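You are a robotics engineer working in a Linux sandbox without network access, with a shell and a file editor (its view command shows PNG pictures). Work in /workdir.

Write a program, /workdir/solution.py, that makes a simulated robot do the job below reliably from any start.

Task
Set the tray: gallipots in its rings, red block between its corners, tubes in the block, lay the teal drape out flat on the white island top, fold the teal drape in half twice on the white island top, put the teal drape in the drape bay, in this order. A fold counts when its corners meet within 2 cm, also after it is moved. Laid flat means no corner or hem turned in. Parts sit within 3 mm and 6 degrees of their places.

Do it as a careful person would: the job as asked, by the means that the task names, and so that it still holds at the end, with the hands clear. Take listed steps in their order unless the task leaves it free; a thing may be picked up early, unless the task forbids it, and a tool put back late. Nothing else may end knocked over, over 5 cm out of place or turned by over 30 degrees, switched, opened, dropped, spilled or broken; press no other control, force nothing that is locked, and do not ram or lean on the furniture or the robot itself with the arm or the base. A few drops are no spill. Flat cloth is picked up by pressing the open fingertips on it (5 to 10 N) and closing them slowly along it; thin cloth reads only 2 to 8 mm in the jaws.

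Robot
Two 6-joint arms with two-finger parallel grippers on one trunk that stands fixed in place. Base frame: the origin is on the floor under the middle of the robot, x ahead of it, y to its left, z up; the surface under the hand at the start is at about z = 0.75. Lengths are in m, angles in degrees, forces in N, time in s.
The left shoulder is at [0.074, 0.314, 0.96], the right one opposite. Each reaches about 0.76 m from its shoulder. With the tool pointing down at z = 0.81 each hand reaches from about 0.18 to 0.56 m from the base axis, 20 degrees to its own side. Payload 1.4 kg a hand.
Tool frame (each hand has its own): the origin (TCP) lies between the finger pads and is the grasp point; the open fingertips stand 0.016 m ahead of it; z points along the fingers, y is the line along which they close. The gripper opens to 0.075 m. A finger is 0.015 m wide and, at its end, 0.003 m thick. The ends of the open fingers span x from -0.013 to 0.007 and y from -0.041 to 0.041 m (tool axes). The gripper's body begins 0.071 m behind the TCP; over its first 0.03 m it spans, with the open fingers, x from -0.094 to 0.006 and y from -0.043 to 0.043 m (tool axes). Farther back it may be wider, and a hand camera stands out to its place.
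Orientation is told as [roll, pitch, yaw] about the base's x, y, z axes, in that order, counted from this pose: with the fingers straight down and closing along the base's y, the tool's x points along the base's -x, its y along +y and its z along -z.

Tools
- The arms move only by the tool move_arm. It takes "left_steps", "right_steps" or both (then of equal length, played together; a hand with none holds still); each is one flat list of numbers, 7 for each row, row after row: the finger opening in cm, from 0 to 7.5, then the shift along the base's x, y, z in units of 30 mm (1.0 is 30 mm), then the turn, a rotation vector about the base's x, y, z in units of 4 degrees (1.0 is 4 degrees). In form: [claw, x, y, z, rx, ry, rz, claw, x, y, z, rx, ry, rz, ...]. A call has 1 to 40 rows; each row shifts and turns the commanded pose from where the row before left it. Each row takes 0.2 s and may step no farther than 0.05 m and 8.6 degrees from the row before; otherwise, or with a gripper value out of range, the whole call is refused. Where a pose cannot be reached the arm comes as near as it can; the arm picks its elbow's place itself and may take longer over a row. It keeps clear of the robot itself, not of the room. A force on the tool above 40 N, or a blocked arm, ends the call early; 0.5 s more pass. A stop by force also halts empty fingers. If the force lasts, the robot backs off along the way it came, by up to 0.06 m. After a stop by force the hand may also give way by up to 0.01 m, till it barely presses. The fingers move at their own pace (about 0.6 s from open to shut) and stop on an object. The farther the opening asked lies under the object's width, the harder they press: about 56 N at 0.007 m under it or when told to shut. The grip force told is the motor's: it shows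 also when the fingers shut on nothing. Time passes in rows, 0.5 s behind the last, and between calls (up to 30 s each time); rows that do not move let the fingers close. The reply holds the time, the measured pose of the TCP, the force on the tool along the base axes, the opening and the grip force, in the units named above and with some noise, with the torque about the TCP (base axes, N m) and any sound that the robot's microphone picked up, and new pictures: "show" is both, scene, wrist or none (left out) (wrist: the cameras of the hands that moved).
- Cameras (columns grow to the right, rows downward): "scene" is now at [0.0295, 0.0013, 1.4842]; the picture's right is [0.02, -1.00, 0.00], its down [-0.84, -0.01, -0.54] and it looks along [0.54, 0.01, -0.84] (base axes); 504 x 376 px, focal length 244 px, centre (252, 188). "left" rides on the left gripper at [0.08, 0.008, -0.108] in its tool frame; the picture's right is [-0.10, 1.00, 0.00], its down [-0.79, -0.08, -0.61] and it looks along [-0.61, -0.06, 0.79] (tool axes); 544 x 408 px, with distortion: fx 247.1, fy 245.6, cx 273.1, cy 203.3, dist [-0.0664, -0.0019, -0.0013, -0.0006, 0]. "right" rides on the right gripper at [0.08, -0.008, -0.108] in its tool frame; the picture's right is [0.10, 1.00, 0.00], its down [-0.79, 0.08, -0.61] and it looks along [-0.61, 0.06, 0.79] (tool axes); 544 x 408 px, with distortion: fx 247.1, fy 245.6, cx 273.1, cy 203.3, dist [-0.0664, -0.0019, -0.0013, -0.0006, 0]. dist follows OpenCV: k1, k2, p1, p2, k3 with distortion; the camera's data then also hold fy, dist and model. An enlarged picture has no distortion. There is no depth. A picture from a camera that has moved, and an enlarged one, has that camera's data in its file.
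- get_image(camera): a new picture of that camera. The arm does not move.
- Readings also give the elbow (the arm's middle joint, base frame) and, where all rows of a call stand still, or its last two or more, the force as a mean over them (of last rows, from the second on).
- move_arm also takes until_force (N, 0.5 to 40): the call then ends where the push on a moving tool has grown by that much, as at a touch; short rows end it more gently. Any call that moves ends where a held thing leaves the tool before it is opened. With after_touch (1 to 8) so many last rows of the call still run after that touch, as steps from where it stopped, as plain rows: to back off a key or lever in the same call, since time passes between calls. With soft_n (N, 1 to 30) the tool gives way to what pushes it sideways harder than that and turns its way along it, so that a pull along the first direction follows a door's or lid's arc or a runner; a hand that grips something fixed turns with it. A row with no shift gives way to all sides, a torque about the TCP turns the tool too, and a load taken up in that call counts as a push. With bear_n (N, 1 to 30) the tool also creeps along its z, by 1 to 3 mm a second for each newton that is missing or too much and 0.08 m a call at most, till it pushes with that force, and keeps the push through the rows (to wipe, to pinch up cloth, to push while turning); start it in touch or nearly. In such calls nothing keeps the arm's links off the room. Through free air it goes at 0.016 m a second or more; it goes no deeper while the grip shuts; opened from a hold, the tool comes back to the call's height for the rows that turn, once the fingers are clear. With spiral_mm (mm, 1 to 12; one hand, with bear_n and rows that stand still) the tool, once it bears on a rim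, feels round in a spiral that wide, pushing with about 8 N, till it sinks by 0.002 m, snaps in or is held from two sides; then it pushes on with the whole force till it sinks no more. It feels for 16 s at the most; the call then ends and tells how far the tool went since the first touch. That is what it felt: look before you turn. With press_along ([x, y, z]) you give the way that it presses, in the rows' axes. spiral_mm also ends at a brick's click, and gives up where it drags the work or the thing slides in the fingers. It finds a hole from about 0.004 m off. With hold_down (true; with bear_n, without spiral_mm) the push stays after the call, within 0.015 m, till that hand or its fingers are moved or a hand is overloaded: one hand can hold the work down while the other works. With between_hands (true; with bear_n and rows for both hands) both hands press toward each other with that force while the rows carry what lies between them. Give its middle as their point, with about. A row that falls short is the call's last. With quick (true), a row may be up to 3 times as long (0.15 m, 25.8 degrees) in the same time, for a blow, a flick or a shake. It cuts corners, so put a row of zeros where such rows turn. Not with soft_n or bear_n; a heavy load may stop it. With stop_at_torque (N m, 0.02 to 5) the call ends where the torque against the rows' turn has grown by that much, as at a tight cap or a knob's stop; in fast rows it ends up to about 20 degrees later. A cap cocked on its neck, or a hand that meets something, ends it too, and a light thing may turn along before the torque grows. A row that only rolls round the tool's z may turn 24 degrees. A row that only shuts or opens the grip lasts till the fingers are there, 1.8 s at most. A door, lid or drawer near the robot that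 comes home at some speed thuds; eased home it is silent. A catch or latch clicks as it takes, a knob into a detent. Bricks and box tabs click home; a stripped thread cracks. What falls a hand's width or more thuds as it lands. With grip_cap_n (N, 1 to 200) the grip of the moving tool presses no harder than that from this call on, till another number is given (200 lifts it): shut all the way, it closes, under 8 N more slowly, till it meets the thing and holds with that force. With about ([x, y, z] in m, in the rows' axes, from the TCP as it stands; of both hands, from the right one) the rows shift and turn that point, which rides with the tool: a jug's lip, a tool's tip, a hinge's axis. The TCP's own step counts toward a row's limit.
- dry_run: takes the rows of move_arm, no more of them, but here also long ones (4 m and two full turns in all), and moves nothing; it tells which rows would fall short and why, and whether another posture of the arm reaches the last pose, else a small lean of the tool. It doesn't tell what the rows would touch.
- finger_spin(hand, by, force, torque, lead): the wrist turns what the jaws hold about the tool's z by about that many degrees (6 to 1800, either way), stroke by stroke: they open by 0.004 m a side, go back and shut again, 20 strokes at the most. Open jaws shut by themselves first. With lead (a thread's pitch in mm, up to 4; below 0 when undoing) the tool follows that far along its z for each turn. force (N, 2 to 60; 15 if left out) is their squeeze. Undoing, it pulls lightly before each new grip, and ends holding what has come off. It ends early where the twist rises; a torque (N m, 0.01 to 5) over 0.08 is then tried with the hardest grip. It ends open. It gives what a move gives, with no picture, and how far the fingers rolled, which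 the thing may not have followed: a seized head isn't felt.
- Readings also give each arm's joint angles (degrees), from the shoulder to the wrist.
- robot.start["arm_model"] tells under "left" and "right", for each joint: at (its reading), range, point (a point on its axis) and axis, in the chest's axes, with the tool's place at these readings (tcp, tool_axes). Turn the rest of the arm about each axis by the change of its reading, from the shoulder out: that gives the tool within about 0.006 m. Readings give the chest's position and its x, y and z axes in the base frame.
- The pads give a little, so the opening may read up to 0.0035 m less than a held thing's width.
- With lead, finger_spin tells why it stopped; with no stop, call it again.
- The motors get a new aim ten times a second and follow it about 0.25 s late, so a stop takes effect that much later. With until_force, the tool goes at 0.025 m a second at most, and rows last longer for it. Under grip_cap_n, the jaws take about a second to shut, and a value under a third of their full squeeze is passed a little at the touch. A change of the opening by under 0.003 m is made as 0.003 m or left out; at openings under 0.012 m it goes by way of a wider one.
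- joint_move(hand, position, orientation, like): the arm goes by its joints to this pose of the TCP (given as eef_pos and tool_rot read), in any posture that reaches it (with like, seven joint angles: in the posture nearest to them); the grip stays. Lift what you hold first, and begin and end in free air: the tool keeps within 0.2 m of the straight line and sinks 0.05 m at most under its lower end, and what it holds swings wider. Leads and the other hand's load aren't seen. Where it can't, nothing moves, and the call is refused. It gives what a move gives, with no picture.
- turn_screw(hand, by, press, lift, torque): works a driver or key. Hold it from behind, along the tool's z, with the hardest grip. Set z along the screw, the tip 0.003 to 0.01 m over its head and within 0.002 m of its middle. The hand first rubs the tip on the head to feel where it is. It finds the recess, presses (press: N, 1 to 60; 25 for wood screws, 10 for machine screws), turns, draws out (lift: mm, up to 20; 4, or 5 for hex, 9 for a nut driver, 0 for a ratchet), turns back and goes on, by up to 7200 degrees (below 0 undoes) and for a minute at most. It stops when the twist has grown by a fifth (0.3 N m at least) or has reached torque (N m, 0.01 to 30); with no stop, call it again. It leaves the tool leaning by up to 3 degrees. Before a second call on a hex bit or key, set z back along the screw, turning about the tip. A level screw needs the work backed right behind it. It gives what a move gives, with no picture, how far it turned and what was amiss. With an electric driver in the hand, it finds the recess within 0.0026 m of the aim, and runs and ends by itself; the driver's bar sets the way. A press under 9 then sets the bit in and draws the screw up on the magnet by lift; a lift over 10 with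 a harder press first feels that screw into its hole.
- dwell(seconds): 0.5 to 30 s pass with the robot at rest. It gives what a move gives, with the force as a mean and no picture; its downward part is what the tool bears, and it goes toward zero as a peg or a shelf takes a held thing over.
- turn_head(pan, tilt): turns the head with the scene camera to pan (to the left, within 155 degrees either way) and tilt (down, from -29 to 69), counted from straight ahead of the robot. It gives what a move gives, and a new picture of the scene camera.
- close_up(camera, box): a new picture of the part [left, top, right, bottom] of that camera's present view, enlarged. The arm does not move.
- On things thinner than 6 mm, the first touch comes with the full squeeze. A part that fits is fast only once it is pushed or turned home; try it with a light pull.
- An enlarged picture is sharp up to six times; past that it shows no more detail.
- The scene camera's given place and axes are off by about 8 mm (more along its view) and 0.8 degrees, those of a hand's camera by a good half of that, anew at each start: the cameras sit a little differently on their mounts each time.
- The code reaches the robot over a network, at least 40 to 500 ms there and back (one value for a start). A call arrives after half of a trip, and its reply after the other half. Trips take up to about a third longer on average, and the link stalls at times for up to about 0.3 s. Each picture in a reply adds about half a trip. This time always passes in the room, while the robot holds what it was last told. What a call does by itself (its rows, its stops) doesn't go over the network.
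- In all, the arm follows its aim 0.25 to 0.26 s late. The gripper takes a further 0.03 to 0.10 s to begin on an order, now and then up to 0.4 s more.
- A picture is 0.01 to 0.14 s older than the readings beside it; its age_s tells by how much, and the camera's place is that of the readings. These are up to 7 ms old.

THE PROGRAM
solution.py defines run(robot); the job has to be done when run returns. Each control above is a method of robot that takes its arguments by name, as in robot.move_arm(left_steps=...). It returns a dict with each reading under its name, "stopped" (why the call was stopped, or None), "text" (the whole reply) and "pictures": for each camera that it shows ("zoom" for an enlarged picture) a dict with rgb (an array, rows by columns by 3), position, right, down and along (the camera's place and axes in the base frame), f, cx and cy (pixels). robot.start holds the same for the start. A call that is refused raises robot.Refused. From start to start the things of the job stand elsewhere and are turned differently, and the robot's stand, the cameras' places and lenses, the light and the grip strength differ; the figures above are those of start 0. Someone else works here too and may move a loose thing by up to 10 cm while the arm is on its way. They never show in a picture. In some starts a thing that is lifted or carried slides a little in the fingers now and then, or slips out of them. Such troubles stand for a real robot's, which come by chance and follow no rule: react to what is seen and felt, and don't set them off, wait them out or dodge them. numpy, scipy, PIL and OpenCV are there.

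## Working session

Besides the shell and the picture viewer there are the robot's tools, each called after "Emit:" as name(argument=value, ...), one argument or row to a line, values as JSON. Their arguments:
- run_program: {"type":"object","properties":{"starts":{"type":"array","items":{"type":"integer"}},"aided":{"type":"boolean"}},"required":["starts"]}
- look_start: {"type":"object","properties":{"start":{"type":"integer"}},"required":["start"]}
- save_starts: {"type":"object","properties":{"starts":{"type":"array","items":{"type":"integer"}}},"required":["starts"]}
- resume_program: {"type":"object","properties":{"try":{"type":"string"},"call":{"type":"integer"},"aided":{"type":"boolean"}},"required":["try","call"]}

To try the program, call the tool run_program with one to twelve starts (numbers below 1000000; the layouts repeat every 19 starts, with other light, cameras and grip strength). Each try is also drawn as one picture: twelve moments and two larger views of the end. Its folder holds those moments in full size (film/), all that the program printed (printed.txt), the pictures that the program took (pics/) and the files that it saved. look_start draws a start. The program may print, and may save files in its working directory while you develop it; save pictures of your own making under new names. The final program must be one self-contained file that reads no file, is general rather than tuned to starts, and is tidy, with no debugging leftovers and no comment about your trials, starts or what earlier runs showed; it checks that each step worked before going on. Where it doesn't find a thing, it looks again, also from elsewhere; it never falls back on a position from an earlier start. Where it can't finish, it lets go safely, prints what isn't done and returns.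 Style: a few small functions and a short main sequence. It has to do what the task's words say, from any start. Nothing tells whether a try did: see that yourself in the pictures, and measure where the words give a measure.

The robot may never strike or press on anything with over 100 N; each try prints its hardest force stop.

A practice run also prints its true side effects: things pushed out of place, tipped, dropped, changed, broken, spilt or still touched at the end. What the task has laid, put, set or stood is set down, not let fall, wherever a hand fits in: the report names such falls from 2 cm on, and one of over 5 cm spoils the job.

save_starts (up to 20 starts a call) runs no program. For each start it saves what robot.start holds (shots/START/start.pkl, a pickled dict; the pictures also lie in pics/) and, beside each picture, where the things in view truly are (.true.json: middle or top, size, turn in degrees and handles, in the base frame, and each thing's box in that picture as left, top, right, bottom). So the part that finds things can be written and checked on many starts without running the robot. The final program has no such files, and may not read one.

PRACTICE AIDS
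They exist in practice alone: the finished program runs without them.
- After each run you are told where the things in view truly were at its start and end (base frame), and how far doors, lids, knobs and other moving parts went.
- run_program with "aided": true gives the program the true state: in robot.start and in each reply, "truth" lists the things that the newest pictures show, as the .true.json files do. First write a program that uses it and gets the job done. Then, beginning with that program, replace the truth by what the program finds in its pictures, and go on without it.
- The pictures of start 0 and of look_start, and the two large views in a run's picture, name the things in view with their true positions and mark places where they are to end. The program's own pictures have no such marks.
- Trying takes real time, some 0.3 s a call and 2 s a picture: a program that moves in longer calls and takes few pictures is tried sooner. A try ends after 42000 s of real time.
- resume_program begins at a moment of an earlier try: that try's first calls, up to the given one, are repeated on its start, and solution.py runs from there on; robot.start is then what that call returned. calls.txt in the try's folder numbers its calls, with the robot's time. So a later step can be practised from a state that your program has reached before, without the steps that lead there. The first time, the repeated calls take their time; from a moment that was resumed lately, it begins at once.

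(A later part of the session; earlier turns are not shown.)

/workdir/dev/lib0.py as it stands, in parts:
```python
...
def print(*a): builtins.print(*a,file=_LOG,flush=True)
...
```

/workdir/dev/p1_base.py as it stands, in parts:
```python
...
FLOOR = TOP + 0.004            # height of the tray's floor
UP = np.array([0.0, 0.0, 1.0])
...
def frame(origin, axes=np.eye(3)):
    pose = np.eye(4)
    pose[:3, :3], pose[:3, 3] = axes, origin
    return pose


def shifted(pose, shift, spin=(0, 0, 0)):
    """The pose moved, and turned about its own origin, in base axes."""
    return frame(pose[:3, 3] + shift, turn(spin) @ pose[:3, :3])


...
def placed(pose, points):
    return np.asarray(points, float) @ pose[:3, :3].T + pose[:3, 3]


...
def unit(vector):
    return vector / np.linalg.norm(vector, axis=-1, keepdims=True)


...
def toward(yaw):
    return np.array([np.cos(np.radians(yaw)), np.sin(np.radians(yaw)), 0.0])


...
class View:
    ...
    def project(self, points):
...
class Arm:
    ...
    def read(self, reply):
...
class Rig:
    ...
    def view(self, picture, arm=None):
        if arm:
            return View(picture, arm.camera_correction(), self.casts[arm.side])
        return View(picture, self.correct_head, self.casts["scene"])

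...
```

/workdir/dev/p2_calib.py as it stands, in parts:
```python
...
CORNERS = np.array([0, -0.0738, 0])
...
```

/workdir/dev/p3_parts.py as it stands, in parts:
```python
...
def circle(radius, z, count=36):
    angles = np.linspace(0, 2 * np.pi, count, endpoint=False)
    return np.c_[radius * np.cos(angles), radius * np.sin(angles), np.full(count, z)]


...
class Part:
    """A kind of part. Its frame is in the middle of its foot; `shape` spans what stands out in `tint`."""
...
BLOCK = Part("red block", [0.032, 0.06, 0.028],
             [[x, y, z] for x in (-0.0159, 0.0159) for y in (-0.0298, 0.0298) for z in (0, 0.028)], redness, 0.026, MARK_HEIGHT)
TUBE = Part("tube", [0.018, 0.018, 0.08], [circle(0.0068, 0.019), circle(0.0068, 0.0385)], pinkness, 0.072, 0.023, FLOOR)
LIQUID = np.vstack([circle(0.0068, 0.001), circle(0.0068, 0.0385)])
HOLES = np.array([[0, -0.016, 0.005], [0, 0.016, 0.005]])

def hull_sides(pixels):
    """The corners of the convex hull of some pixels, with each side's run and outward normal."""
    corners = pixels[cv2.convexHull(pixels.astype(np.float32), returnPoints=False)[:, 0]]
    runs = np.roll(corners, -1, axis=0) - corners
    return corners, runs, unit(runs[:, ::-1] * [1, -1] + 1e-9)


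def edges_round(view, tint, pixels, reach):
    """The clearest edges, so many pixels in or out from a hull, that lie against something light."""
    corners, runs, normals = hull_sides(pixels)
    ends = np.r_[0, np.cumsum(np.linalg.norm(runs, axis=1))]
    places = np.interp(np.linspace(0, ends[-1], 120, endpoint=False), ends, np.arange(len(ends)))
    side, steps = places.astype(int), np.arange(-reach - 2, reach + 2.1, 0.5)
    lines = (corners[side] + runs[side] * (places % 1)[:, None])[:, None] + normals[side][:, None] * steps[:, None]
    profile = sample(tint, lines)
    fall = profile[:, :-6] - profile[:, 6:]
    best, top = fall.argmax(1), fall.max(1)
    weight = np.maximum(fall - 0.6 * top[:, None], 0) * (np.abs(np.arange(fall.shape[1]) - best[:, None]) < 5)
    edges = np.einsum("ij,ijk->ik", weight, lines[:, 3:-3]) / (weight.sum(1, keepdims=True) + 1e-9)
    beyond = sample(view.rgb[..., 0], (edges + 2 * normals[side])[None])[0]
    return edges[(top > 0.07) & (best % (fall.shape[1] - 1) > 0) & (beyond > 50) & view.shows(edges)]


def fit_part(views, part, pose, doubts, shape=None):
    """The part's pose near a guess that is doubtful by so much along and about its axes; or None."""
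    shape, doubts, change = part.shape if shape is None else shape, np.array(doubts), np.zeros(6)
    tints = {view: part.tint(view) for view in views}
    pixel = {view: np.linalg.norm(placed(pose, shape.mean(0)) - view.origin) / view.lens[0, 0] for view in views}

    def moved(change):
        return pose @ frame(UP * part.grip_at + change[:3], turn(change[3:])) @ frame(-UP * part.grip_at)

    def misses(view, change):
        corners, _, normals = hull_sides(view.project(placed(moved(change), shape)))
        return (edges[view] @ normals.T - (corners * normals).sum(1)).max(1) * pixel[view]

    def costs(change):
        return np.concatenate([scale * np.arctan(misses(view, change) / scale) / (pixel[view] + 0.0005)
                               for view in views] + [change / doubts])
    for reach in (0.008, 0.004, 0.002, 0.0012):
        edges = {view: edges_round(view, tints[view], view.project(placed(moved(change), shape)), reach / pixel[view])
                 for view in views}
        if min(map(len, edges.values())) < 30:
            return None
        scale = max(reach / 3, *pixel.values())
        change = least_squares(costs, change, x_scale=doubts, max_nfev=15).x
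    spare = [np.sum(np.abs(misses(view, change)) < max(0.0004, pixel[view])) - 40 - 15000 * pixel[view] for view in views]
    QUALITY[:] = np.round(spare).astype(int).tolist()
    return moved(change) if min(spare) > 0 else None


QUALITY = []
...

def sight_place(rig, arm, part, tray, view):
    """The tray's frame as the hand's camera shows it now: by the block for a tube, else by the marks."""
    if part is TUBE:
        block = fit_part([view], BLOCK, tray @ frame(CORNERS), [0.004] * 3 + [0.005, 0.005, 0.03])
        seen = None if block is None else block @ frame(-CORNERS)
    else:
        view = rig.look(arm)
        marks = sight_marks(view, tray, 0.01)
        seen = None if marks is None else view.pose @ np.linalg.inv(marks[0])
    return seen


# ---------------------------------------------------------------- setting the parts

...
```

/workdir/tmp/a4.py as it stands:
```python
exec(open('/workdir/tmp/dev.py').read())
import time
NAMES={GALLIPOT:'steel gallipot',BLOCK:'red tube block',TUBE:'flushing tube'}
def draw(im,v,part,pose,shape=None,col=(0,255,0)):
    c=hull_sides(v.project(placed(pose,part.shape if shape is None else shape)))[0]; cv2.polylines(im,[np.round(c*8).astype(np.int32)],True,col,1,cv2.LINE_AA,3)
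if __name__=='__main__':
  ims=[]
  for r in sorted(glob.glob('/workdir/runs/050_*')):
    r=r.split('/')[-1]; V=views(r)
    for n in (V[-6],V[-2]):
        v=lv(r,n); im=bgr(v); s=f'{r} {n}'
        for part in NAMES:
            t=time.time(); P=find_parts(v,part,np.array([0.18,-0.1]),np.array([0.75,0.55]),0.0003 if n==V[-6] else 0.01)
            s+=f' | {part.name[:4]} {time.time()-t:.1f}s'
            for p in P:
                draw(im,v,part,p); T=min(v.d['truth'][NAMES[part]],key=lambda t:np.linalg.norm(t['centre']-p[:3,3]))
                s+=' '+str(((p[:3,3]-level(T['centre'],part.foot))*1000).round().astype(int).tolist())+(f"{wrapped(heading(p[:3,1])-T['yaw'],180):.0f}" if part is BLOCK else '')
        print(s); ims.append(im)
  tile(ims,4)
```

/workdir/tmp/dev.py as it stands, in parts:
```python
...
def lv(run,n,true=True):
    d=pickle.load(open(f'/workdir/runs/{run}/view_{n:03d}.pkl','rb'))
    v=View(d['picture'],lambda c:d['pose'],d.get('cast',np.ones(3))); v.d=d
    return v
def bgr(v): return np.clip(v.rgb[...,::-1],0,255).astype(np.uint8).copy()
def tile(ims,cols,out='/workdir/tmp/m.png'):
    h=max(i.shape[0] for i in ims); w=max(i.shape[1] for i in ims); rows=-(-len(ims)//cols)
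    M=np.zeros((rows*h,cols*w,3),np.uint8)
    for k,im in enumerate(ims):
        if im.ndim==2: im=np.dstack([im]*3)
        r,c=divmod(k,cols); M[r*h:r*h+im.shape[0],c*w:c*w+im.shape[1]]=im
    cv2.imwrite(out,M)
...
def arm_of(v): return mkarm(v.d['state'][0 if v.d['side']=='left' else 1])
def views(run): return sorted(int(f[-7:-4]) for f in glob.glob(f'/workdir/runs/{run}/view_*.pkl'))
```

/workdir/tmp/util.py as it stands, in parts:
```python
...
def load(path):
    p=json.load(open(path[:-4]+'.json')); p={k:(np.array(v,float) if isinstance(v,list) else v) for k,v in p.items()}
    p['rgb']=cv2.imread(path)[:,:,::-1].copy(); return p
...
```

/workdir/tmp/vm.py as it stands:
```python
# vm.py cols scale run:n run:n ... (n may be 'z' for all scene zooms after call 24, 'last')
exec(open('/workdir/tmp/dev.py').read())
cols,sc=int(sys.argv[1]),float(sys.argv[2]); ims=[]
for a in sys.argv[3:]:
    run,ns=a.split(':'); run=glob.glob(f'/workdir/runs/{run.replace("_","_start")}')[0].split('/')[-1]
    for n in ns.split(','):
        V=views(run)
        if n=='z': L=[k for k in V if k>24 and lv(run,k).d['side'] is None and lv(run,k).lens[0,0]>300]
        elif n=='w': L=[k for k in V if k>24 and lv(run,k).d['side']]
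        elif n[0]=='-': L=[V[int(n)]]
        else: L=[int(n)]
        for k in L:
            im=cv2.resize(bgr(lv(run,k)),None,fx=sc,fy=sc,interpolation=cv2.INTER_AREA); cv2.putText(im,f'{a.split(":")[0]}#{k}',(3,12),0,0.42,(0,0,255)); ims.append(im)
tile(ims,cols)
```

```bash
cd /workdir && awk '/see tube/{f=1} f' runs/055_start12/log.txt | grep -E "^creep|NOTE creep" | sed -E 's/creep //; s/[][]/ /g; s/ +/ /g; s/\b0\./\./g' | sed -n '1,146p' | awk 'NR%3==1 || /NOTE/'; grep -B2 "NOTE sits" runs/055_start9/log.txt | grep -v "^--" | sed -n 7,12p
```

```text
 -4.3 2.1 13.9 -.14 6.03 -2.94 .2 1.1 -.38 . . . 1.0
 -5.2 2.6 11.8 -.16 5.48 -2.88 .26 .56 -1. .01 .05 -.17 -1.7
 -1.9 1.2 13.5 -.01 5.28 -2.33 .11 .43 -1.16 . -.07 -.32 -2.4
 3.6 -2.8 17.7 -.06 5.07 -1.3 .1 .42 -.95 .02 -.03 -.34 -1.7
 8.8 -6.4 21.6 -.08 4.84 -.32 .01 .43 -.79 .03 -.11 -.36 -1.2
 11.8 -7.7 23.9 .03 4.74 .19 -.03 .4 -.13 -.02 -.3 -.35 .2
 11.4 -7.7 23.5 -.01 4.7 .15 .09 .65 -.23 .05 -.31 -.4 .5
 11.5 -7.2 22.7 .08 4.51 .18 .21 .83 -.22 .07 -.24 -.27 .9
 10. -6.9 20.3 -.04 4.1 .12 .1 .68 -.2 .06 -.25 -.37 .6
 9.2 -6.1 18. .01 3.67 .1 .11 .6 -.23 .11 -.29 -.34 .5
 8.5 -5.9 17.2 -.03 3.54 .06 .11 .79 -.24 .09 -.25 -.38 .8
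 7.4 -5.1 14.9 -.03 3.11 .02 .12 .69 -.29 .14 -.23 -.34 .6
 5.9 -4.4 12. -.07 2.54 -.01 .08 .43 -.27 .14 -.23 -.39 .2
 5.3 -4. 10.8 -.07 2.32 -.02 .11 .56 -.29 .15 -.2 -.33 .5
 4.4 -3.4 9.6 -.07 2.15 -.11 .1 .68 -.3 .11 -.23 -.41 .6
NOTE 43 4.3 -3.2 8.9 .6
 6.3 -.8 6.9 .56 1.22 .26 .08 .64 -.29 . . . .4
 3.9 -2.7 6.4 -. 1.2 .15 -.08 .64 .11 .03 -.09 -.1 1.5
 2.5 -1.6 5.4 .02 1.24 -.1 -. .65 -.07 .02 .03 -.07 1.1
 2.2 -1.4 4.9 .01 1.16 -.13 .02 .57 -.31 .02 -.01 -.09 .3
 2.1 -1.7 4.7 -.04 1.07 -.08 -.12 .46 -.47 . -.04 -.07 -.4
 2.1 -1.7 4.6 -.04 1.04 -.06 -.12 .42 -.62 -.01 -.04 -.07 -.9
NOTE 15 2.1 -1.7 4.6 -.9
 2.2 -2. 4.5 -.07 .96 .01 -.16 .55 -.6 -.01 -. -.03 -.6
 2.1 -1.9 4.4 -.07 .95 -.01 -.14 .56 -.63 -. -. -.03 -.6
 2. -1.7 4.1 -.05 .88 -.01 -.15 .84 -.64 . -.03 -.03 -.1
 2.1 -1.2 2.6 .04 .42 .15 -.11 .44 -.56 -.07 -.04 -.08 -.8
 .5 -1. 1.8 -.11 .42 -.04 -.22 .39 -.08 -.11 .08 -.03 .4
 1.4 -.2 1.6 .12 .28 .06 -.01 .44 -.07 -.04 -.02 -.06 .7
 .8 -1. 1.4 -.08 .23 .06 -.12 .67 -.1 -.01 -.02 -.06 1.1
 . .2 .1 .04 .36 -.16 -.19 .64 -.08 -.11 -.17 -.04 .9
 -.2 .8 -.6 .11 .46 -.27 -.04 .49 -.6 -.09 -.06 .01 -.8
 .5 .2 -.3 .09 .28 -.08 -.02 .48 -1.01 -.06 -.14 .02 -2.0
 1.8 -1.6 .7 -.05 -.11 .36 -.04 .38 .11 -.08 -.1 -.07 1.0
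 -. . -.5 . .35 -.15 . .41 -.19 -.12 -.1 -.02 .1
 .1 -.1 -.5 -. .32 -.12 .01 .39 -.47 -.12 -.09 -.01 -.7
 .2 . -.3 .02 .32 -.12 .02 .42 -.71 -.15 -.1 -. -1.4
 .2 -.1 -.3 .01 .31 -.1 .01 .41 -.93 -.15 -.1 -.01 -2.0
 1.1 -1.4 .2 -.1 .02 .21 -.19 .39 -.07 -.05 -.22 -.11 .5
 .2 . -.6 .02 .32 -.12 -.14 .37 -.06 -.1 -.1 . .5
 .2 .1 -.6 .04 .32 -.12 -.3 .36 -.28 -.12 -.32 -.04 -.3
 .3 -.2 -.5 . .28 -.07 -.23 .38 -.48 -.09 -.18 . -.8
 .5 -.1 -.6 .04 .26 -.05 -.28 .35 -.58 -.06 -.2 -.05 -1.1
 .4 -.3 -.7 -. .25 -.04 -.15 .58 -.6 -.02 -.2 -.08 -.6
 .4 -.2 -.8 .01 .26 -.05 -.22 .82 -.67 -.01 -.29 -.05 -.3
 -.1 . -1.6 -. .36 -.16 -.21 .81 -.73 -.06 -.25 -.02 -.5
 .1 .2 -1.6 .04 .34 -.14 -.12 .67 -.87 -.2 -.2 -.02 -1.4
 .3 -.2 -1.4 .01 .27 -.06 -.2 .89 -.9 -.23 -.26 -.01 -1.0
 .2 .5 -2.1 .1 .36 -.16 -.19 1.09 -.88 -.24 -.36 -.06 -.6
 .3 .5 -2.4 .12 .34 -.14 -.16 1.12 -.57 -.48 -.34 -.02 .2
 .5 1.1 -5.9 .24 .38 -.18 -.06 .7 -.43 -.18 -.83 -.14 .0
NOTE part [42] [ 0.8 -0.5  1.  -0.7 -4.9 -0.7]
NOTE    true-est [ 0.1 -0.7 -1. ] tilt 0
NOTE sits [-0.4 -0.3  1.  -0.7 -4.9 -0.7]
NOTE part [38] [ 0.9  1.3  0.7  0.2 -4.9 -0.5]
NOTE    true-est [-0.  -0.2 -0.3] tilt 0
NOTE sits [-0.3  0.2  0.3  0.  -5.  -0.4]
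```

```bash
cd /workdir && awk '/see tube/{f=1} f' runs/055_start9/log.txt | grep -vE "^#.*n=1 " | sed -E 's/ \{.*//; s/[][]/ /g; s/ +/ /g; s/\b0\./\./g' | sed -n '8,36p' | cut -c1-150; python3 tmp/vm.py 3 1 055_4:350,351,377,378,725,726
```

```text
NOTE width .0172 lean 15.0 J3 70.0
#1057 move_arm t=943.1 | l n=5 at .5347 .2597 .8722 err -.8 .7 1.4 -.1 .2 -.8 1. -. .1 F -1.2 -.2 -1.2 w=.017 g=16.5 
#1058 move_arm t=947.1 | l n=16 at .312 -.0118 .882 err 2.4 1.5 -.4 -.4 .4 -.5 .5 -. -.4 F .1 1.2 -1.3 w=.017 g=17.2 
#1059 close_up t=None
NOTE place 1059 9 4.8 -5.2 3.1 -. -. -.3 
#1060 close_up t=None
NOTE place 1060 38 -3.1 5.9 -8.9 -. -. .2 
NOTE part 38 None
NOTE true-est 7.3 -8.9 -1.5 tilt 1
#1061 move_arm t=948.6 | l n=2 at .3143 -.0189 .8744 err .1 -.2 2.9 -. -.2 -.4 .6 -. .1 F -3. 4.3 .3 w=.017 g=16.9 
#1062 close_up t=None
NOTE place 1062 10 -.5 -.1 -.6 . . .1 
#1063 close_up t=None
NOTE place 1063 35 -2.9 5.8 -8.1 -. -. .2 
NOTE part 35 None
NOTE true-est 7.5 -7.9 -2.5 tilt 1
creep .4 -.1 19.5 .04 3.92 -1.53 .24 .59 .89 . . . 3.1
creep 3.4 -4.2 22.1 -. 3.69 -.67 .23 .49 .92 .1 .04 . 3.0
creep 6.9 -8.5 24.9 .01 3.39 .3 .25 .39 .97 .26 .07 -.04 2.9
creep 7.2 -8.7 24.7 .03 3.3 .4 .21 .32 1.24 .3 -.05 . 3.3
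creep 7.2 -8.9 24.8 .01 3.29 .42 .19 .37 1.41 .37 -.04 -.01 3.8
NOTE creep 4 7.2 -8.9 24.8 3.8
#1068 close_up t=None
NOTE place 1068 22 -1.6 -.5 -11.8 -. . . 
#1069 close_up t=None
NOTE place 1069 35 -.5 7.3 2.7 . -. .4 
NOTE part 35 None
NOTE true-est 5.8 -9.5 -14.5 tilt 2
creep 8.8 -8.4 36.5 .23 5.53 -.37 .19 .37 1.41 . . . 3.5
```

View /workdir/tmp/m.png

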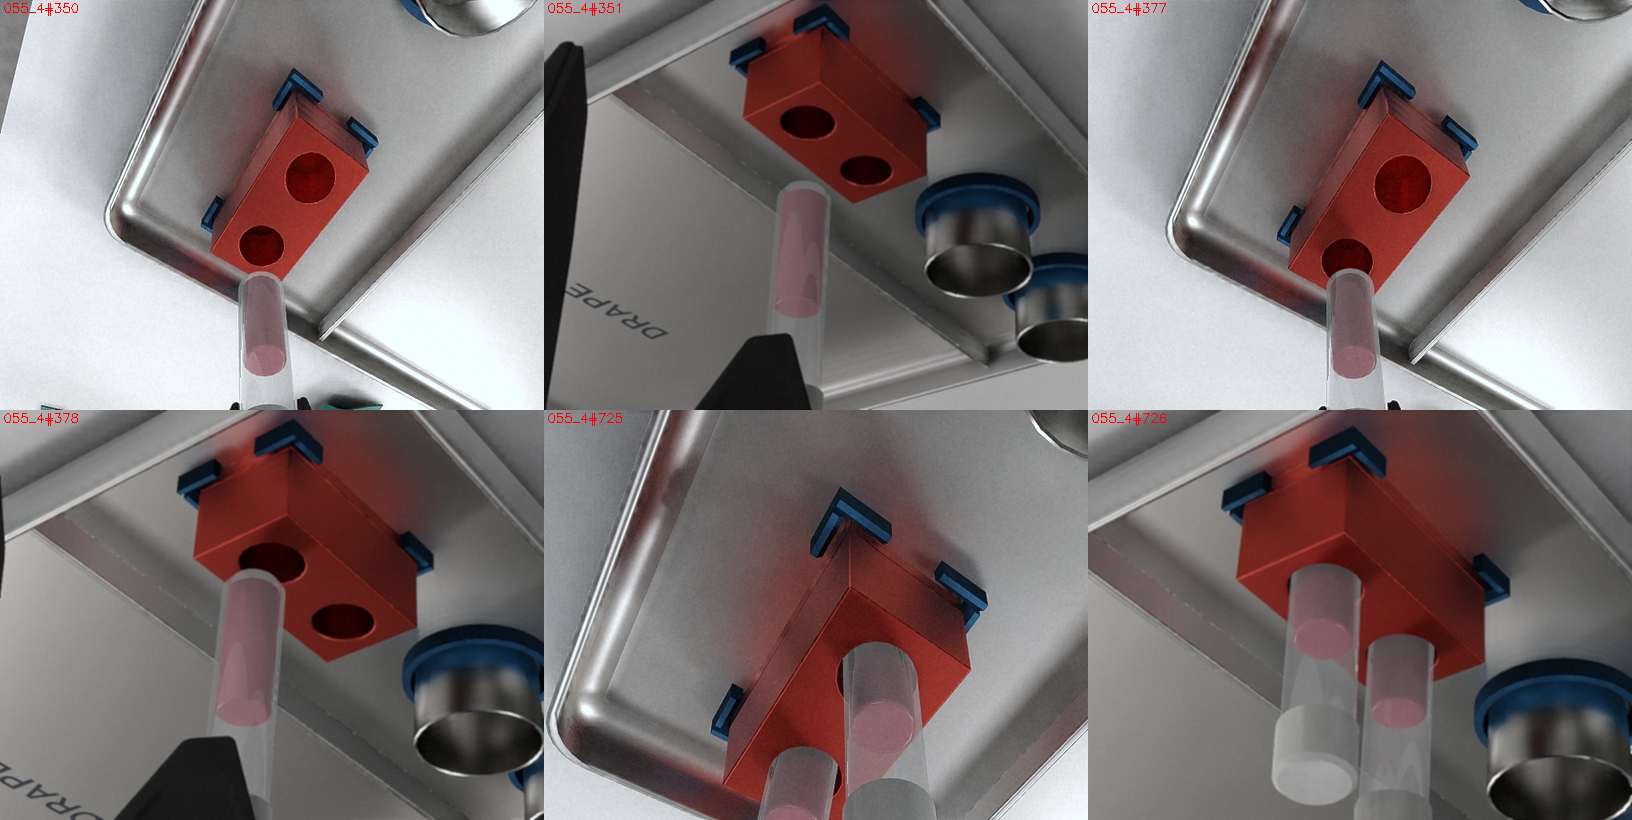

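```bash
cd /workdir
python3 - <<'EOF'
s=open('dev/p3_parts.py').read()
s=s.replace('''TUBE = Part("tube", [0.018, 0.018, 0.08], [circle(0.0068, 0.019), circle(0.0068, 0.0385)], pinkness, 0.072, 0.023, FLOOR)
LIQUID = np.vstack([circle(0.0068, 0.001), circle(0.0068, 0.0385)])
''','''TUBE = Part("tube", [0.018, 0.018, 0.08], [circle(0.0068, 0.019), circle(0.0068, 0.0385)], pinkness, 0.072, 0.023, FLOOR)
HOLE = Part("hole", [0.018, 0.018, 0], circle(0.009, 0), darkness, 0, 0)
''')
s=s.replace('''def edges_round(view, tint, pixels, reach):
    """The clearest edges, so many pixels in or out from a hull, that lie against something light."""
    corners, runs, normals = hull_sides(pixels)
    ends = np.r_[0, np.cumsum(np.linalg.norm(runs, axis=1))]
''','''def edges_round(view, tint, pixels, reach, skip):
    """The clearest edges, so many pixels in or out from a hull, that lie against something light.

    Sides between two corners that are marked in `skip` are left out.
    """
    corners, runs, normals = hull_sides(pixels)
    skip = np.isin(corners[:, 0], pixels[skip, 0])
    ends = np.r_[0, np.cumsum(np.linalg.norm(runs, axis=1) * ~(skip & np.roll(skip, -1)))]
''')
s=s.replace('''def fit_part(views, part, pose, doubts, shape=None):
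    """The part's pose near a guess that is doubtful by so much along and about its axes; or None."""
    shape, doubts, change = part.shape if shape is None else shape, np.array(doubts), np.zeros(6)
''','''def fit_part(views, part, pose, doubts, footless=False):
    """The part's pose near a guess that is doubtful by so much along and about its axes; or None."""
    shape, doubts, change = part.shape, np.array(doubts), np.zeros(6)
    skip = footless & (shape[:, 2] < shape[:, 2].max())
''')
s=s.replace("reach / pixel[view])\n","reach / pixel[view], skip)\n")
a=s.index('def sight_place('); b=s.index('# ---------------------------------------------------------------- setting the parts')
s=s[:a]+'''def sight_hole(view, tray, hole):
    """The tray's frame, shifted across the line of sight so that this hole lies where it shows; or None."""
    for part, place, doubt in ((BLOCK, CORNERS, 0.004), (HOLE, hole + UP * TUBE.sunk, 0.0007)):
        seen = fit_part([view], part, tray @ frame(place), [doubt] * 3 + [0.001, 0.001, 0.02], True)
        log('NOTE   ', part.name, QUALITY, None if seen is None else ((seen[:3, 3] - placed(tray, place)) * 1000).round(1))
        if seen is not None:
            sight = unit(seen[:3, 3] - view.origin)
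            tray = shifted(tray, np.cross(sight, np.cross(seen[:3, 3] - placed(tray, place), sight)))
    return tray


'''+s[b:]
open('dev/p3_parts.py','w').write(s)
EOF
cat > tmp/a7.py <<'EOF'
exec(open('/workdir/tmp/a4.py').read().split("if __name__")[0])
def log(*a): pass
ims=[]
for r in sorted(glob.glob('/workdir/runs/055_*')):
    r=r.split('/')[-1]; V=views(r); tray=pickle.load(open(f'runs/{r}/cal.pkl','rb'))['tray']; k=0
    for n in V:
        if n<100 or n-1 not in V or lv(r,n).d['side']!='right': continue
        vs=[lv(r,n-1),lv(r,n)]; T=vs[1].d['truth']; tool=vs[0].d['tool']
        t=min(T['flushing tube'],key=lambda t:np.linalg.norm(t['centre']-tool[:3,3]+UP*0.035)); B=T['red tube block'][0]
        if t['tilt']>3: continue
        k+=1
        if k>12: continue
        second=sum(x['centre'][0]<0.42 for x in T['flushing tube'])>1; hole=CORNERS+HOLES[int(second)]
        true=np.array(t['centre'])-(B['centre']+UP*0.014+toward(B['yaw']+180)*hole[1]*0+toward(B['yaw']+180)*HOLES[int(second)][1])
        q=[]
        tl=sight_hole(vs[0],tray,hole); q+=QUALITY; tr=sight_hole(vs[1],tray,hole); q+=QUALITY
        vs[1].pose=tl@np.linalg.inv(tr)@vs[1].pose; mouth=placed(tl,hole+UP*TUBE.sunk)
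        g=frame(mouth+true-UP*0.04+[0.002,-0.002,0.002]); p=fit_part(vs,TUBE,g,[0.004]*3+[0.05,0.05,0.02],True); q+=QUALITY
        print(r[4:],n,q,((tl-tray)[:3,3]*1000).round(),((tr-tray)[:3,3]*1000).round(),'h',round(true[2]*1000-40),'true-est',None if p is None else ((true-(placed(p,UP*0.04)-mouth))*1000).round(1),t['tilt'],None if p is None else np.degrees(np.arccos(p[2,2])).round(1))
        if (p is None or min(q)<1) and len(ims)<6:
            for v in vs:
                im=bgr(v); draw(im,v,HOLE,frame(mouth)); draw(im,v,TUBE,g if p is None else p); ims.append(im)
if ims: tile(ims,3)
EOF
python3 tmp/a7.py | sed -E 's/[][,]/ /g; s/ +/ /g'
```

```text
start12 454 59 24 45 76 -1. -4. 1. -1. -3. -3. h 31 true-est 1. -0.1 -1.3 1 1.0
start12 457 28 38 64 76 -1. -4. 1. -1. -3. -3. h 12 true-est 0.6 -0.3 -1. 1 0.6
start12 502 36 27 57 76 -1. -4. 1. -1. -3. -3. h 7 true-est 0.6 -0.5 -1. 2 1.5
start12 519 43 27 57 74 -1. -4. 1. -1. -3. -3. h 5 true-est 0.7 -0.3 -0.8 2 1.9
start12 646 -12 -42 54 23 -2. -6. 1. -1. -4. -4. h -23 true-est -0. -0. -1.2 0 3.6
start12 668 45 17 67 75 -1. -4. 2. -1. -4. -4. h 29 true-est -0.1 -0.8 -1.2 2 1.9
start12 671 16 22 63 76 -1. -4. 2. -1. -4. -4. h 9 true-est -0.1 -0.3 -1. 1 1.7
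start12 718 22 28 47 43 -1. -4. 2. -1. -4. -4. h 4 true-est 0.6 -0.5 -1.3 2 1.8
start12 735 23 25 45 76 -1. -4. 2. -0. -4. -3. h 0 true-est 0.1 -0.2 -1.4 3 2.7
start12 752 59 13 60 75 0. -3. 2. -1. -4. -3. h 24 true-est -0.6 -0.5 -1.3 3 3.0
start12 755 27 24 63 75 -0. -4. 2. -1. -4. -4. h 13 true-est 0.7 -0.2 -1.7 1 0.6
start12 829 19 18 46 40 -1. -4. 2. -0. -4. -4. h 5 true-est 0.5 -0.7 -1.2 3 2.1Traceback (most recent call last):
  File "/workdir/tmp/a7.py", line 7, in <module>
    if n<100 or n-1 not in V or lv(r,n).d['side']!='right': continue
                                ~~^^^^^
  File "<string>", line 6, in lv
FileNotFoundError: [Errno 2] No such file or directory: '/workdir/runs/055_start3/view_116.pkl'
```

View /workdir/tmp/m.png

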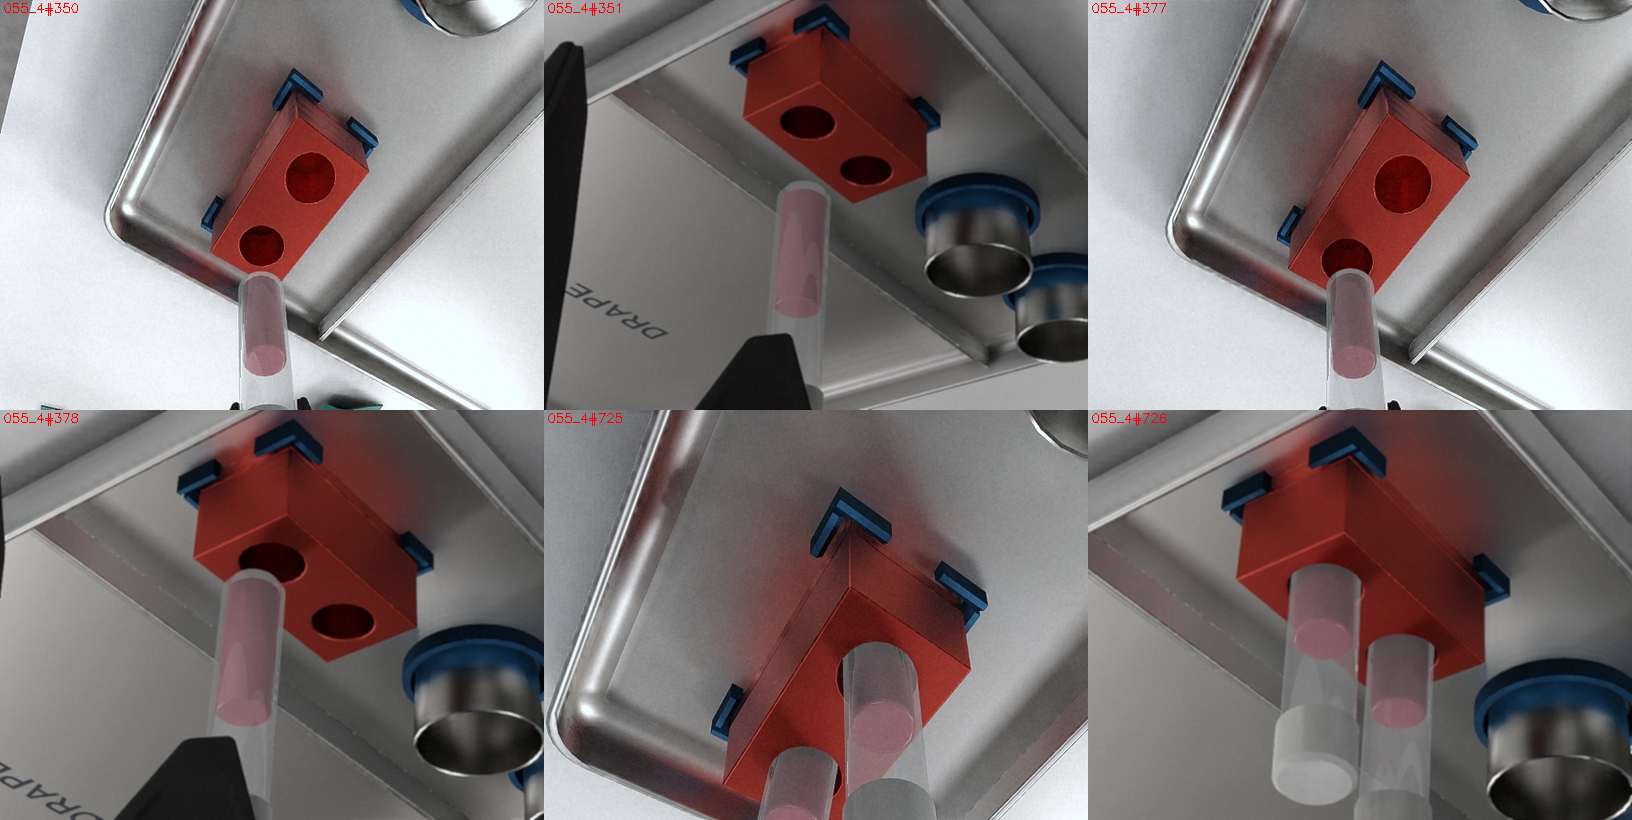

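```bash
cd /workdir && sed -i "s/int(f\[-7:-4\])/int(f.split('_')[-1][:-4])/" tmp/dev.py && python3 - <<'EOF'
s=open('tmp/a7.py').read()
s=s.replace("if k>12: continue","if k>9 or k%2==0: continue")
s=s.replace("if (p is None or min(q)<1) and len(ims)<6:","if k==1:").replace("ims.append(im)","draw(im,v,TUBE,g if p is None else p,np.vstack([circle(.008,0),circle(.008,.06)]),(255,0,0)); c=v.project(mouth+UP*0.035).astype(int); ims.append(cv2.resize(cv2.getRectSubPix(im,(200,280),tuple(map(float,c))),None,fx=1.8,fy=1.8))").replace("tile(ims,3)","tile(ims,4)")
open('tmp/a7.py','w').write(s)
EOF
python3 tmp/a7.py | sed -E 's/[][,]/ /g; s/ +/ /g' | grep -v start12
```

```text
start3 592 68 40 53 76 1. -5. 2. -0. -3. -2. h 25 true-est -0.7 0.6 -1. 2 1.3
start3 635 47 43 65 76 1. -4. 2. -0. -3. -2. h 7 true-est -0.6 0.1 -1.5 2 1.8
start3 758 -18 -13 32 23 1. -4. 2. 0. -3. -2. h -23 true-est -0.6 0.1 -1.3 0 3.9
start3 783 11 27 72 75 0. -3. 3. 0. -3. -3. h 12 true-est 0.4 -0. -0.9 1 0.4
start3 879 21 2 58 76 -1. -4. 3. 0. -3. -2. h 0 true-est 0.9 -0.2 -1.4 3 2.8
start4 351 67 15 49 76 0. -3. 1. -4. -0. -3. h 26 true-est 0.2 0.2 -1.3 2 1.6
start4 378 43 19 71 76 1. -2. 1. -4. -1. -3. h 7 true-est 0.4 -0.3 -0.8 1 1.0
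start4 436 60 14 56 76 1. -3. 1. -4. -0. -3. h 22 true-est 0.9 -0.1 -0.8 2 1.7
start4 472 43 21 71 76 0. -3. 1. -4. -0. -3. h 7 true-est 0.4 -0.5 -1. 1 0.8
start4 552 -11 39 47 17 -0. -5. 1. -4. -1. -4. h -23 true-est -0.7 -0.4 -1.2 0 3.9
start9 1060 71 18 18 76 -1. -1. 0. -1. -2. -2. h 25 true-est 0. -0.8 -0.8 1 0.8
start9 1069 74 19 13 76 -1. -1. 0. -1. -2. -2. h 22 true-est 0.3 -0.8 -1.3 2 1.9
start9 1077 74 24 24 76 -1. -1. 0. -1. -2. -3. h 2 true-est -0.1 0. -1.2 2 1.3
start9 1081 75 21 26 76 -1. -1. -0. -1. -2. -2. h 2 true-est -0.1 0. -1.2 2 1.3
start9 1087 70 21 28 76 -0. -0. -0. -0. -2. -2. h 0 true-est 0.6 -0.1 -1.1 1 0.8
```

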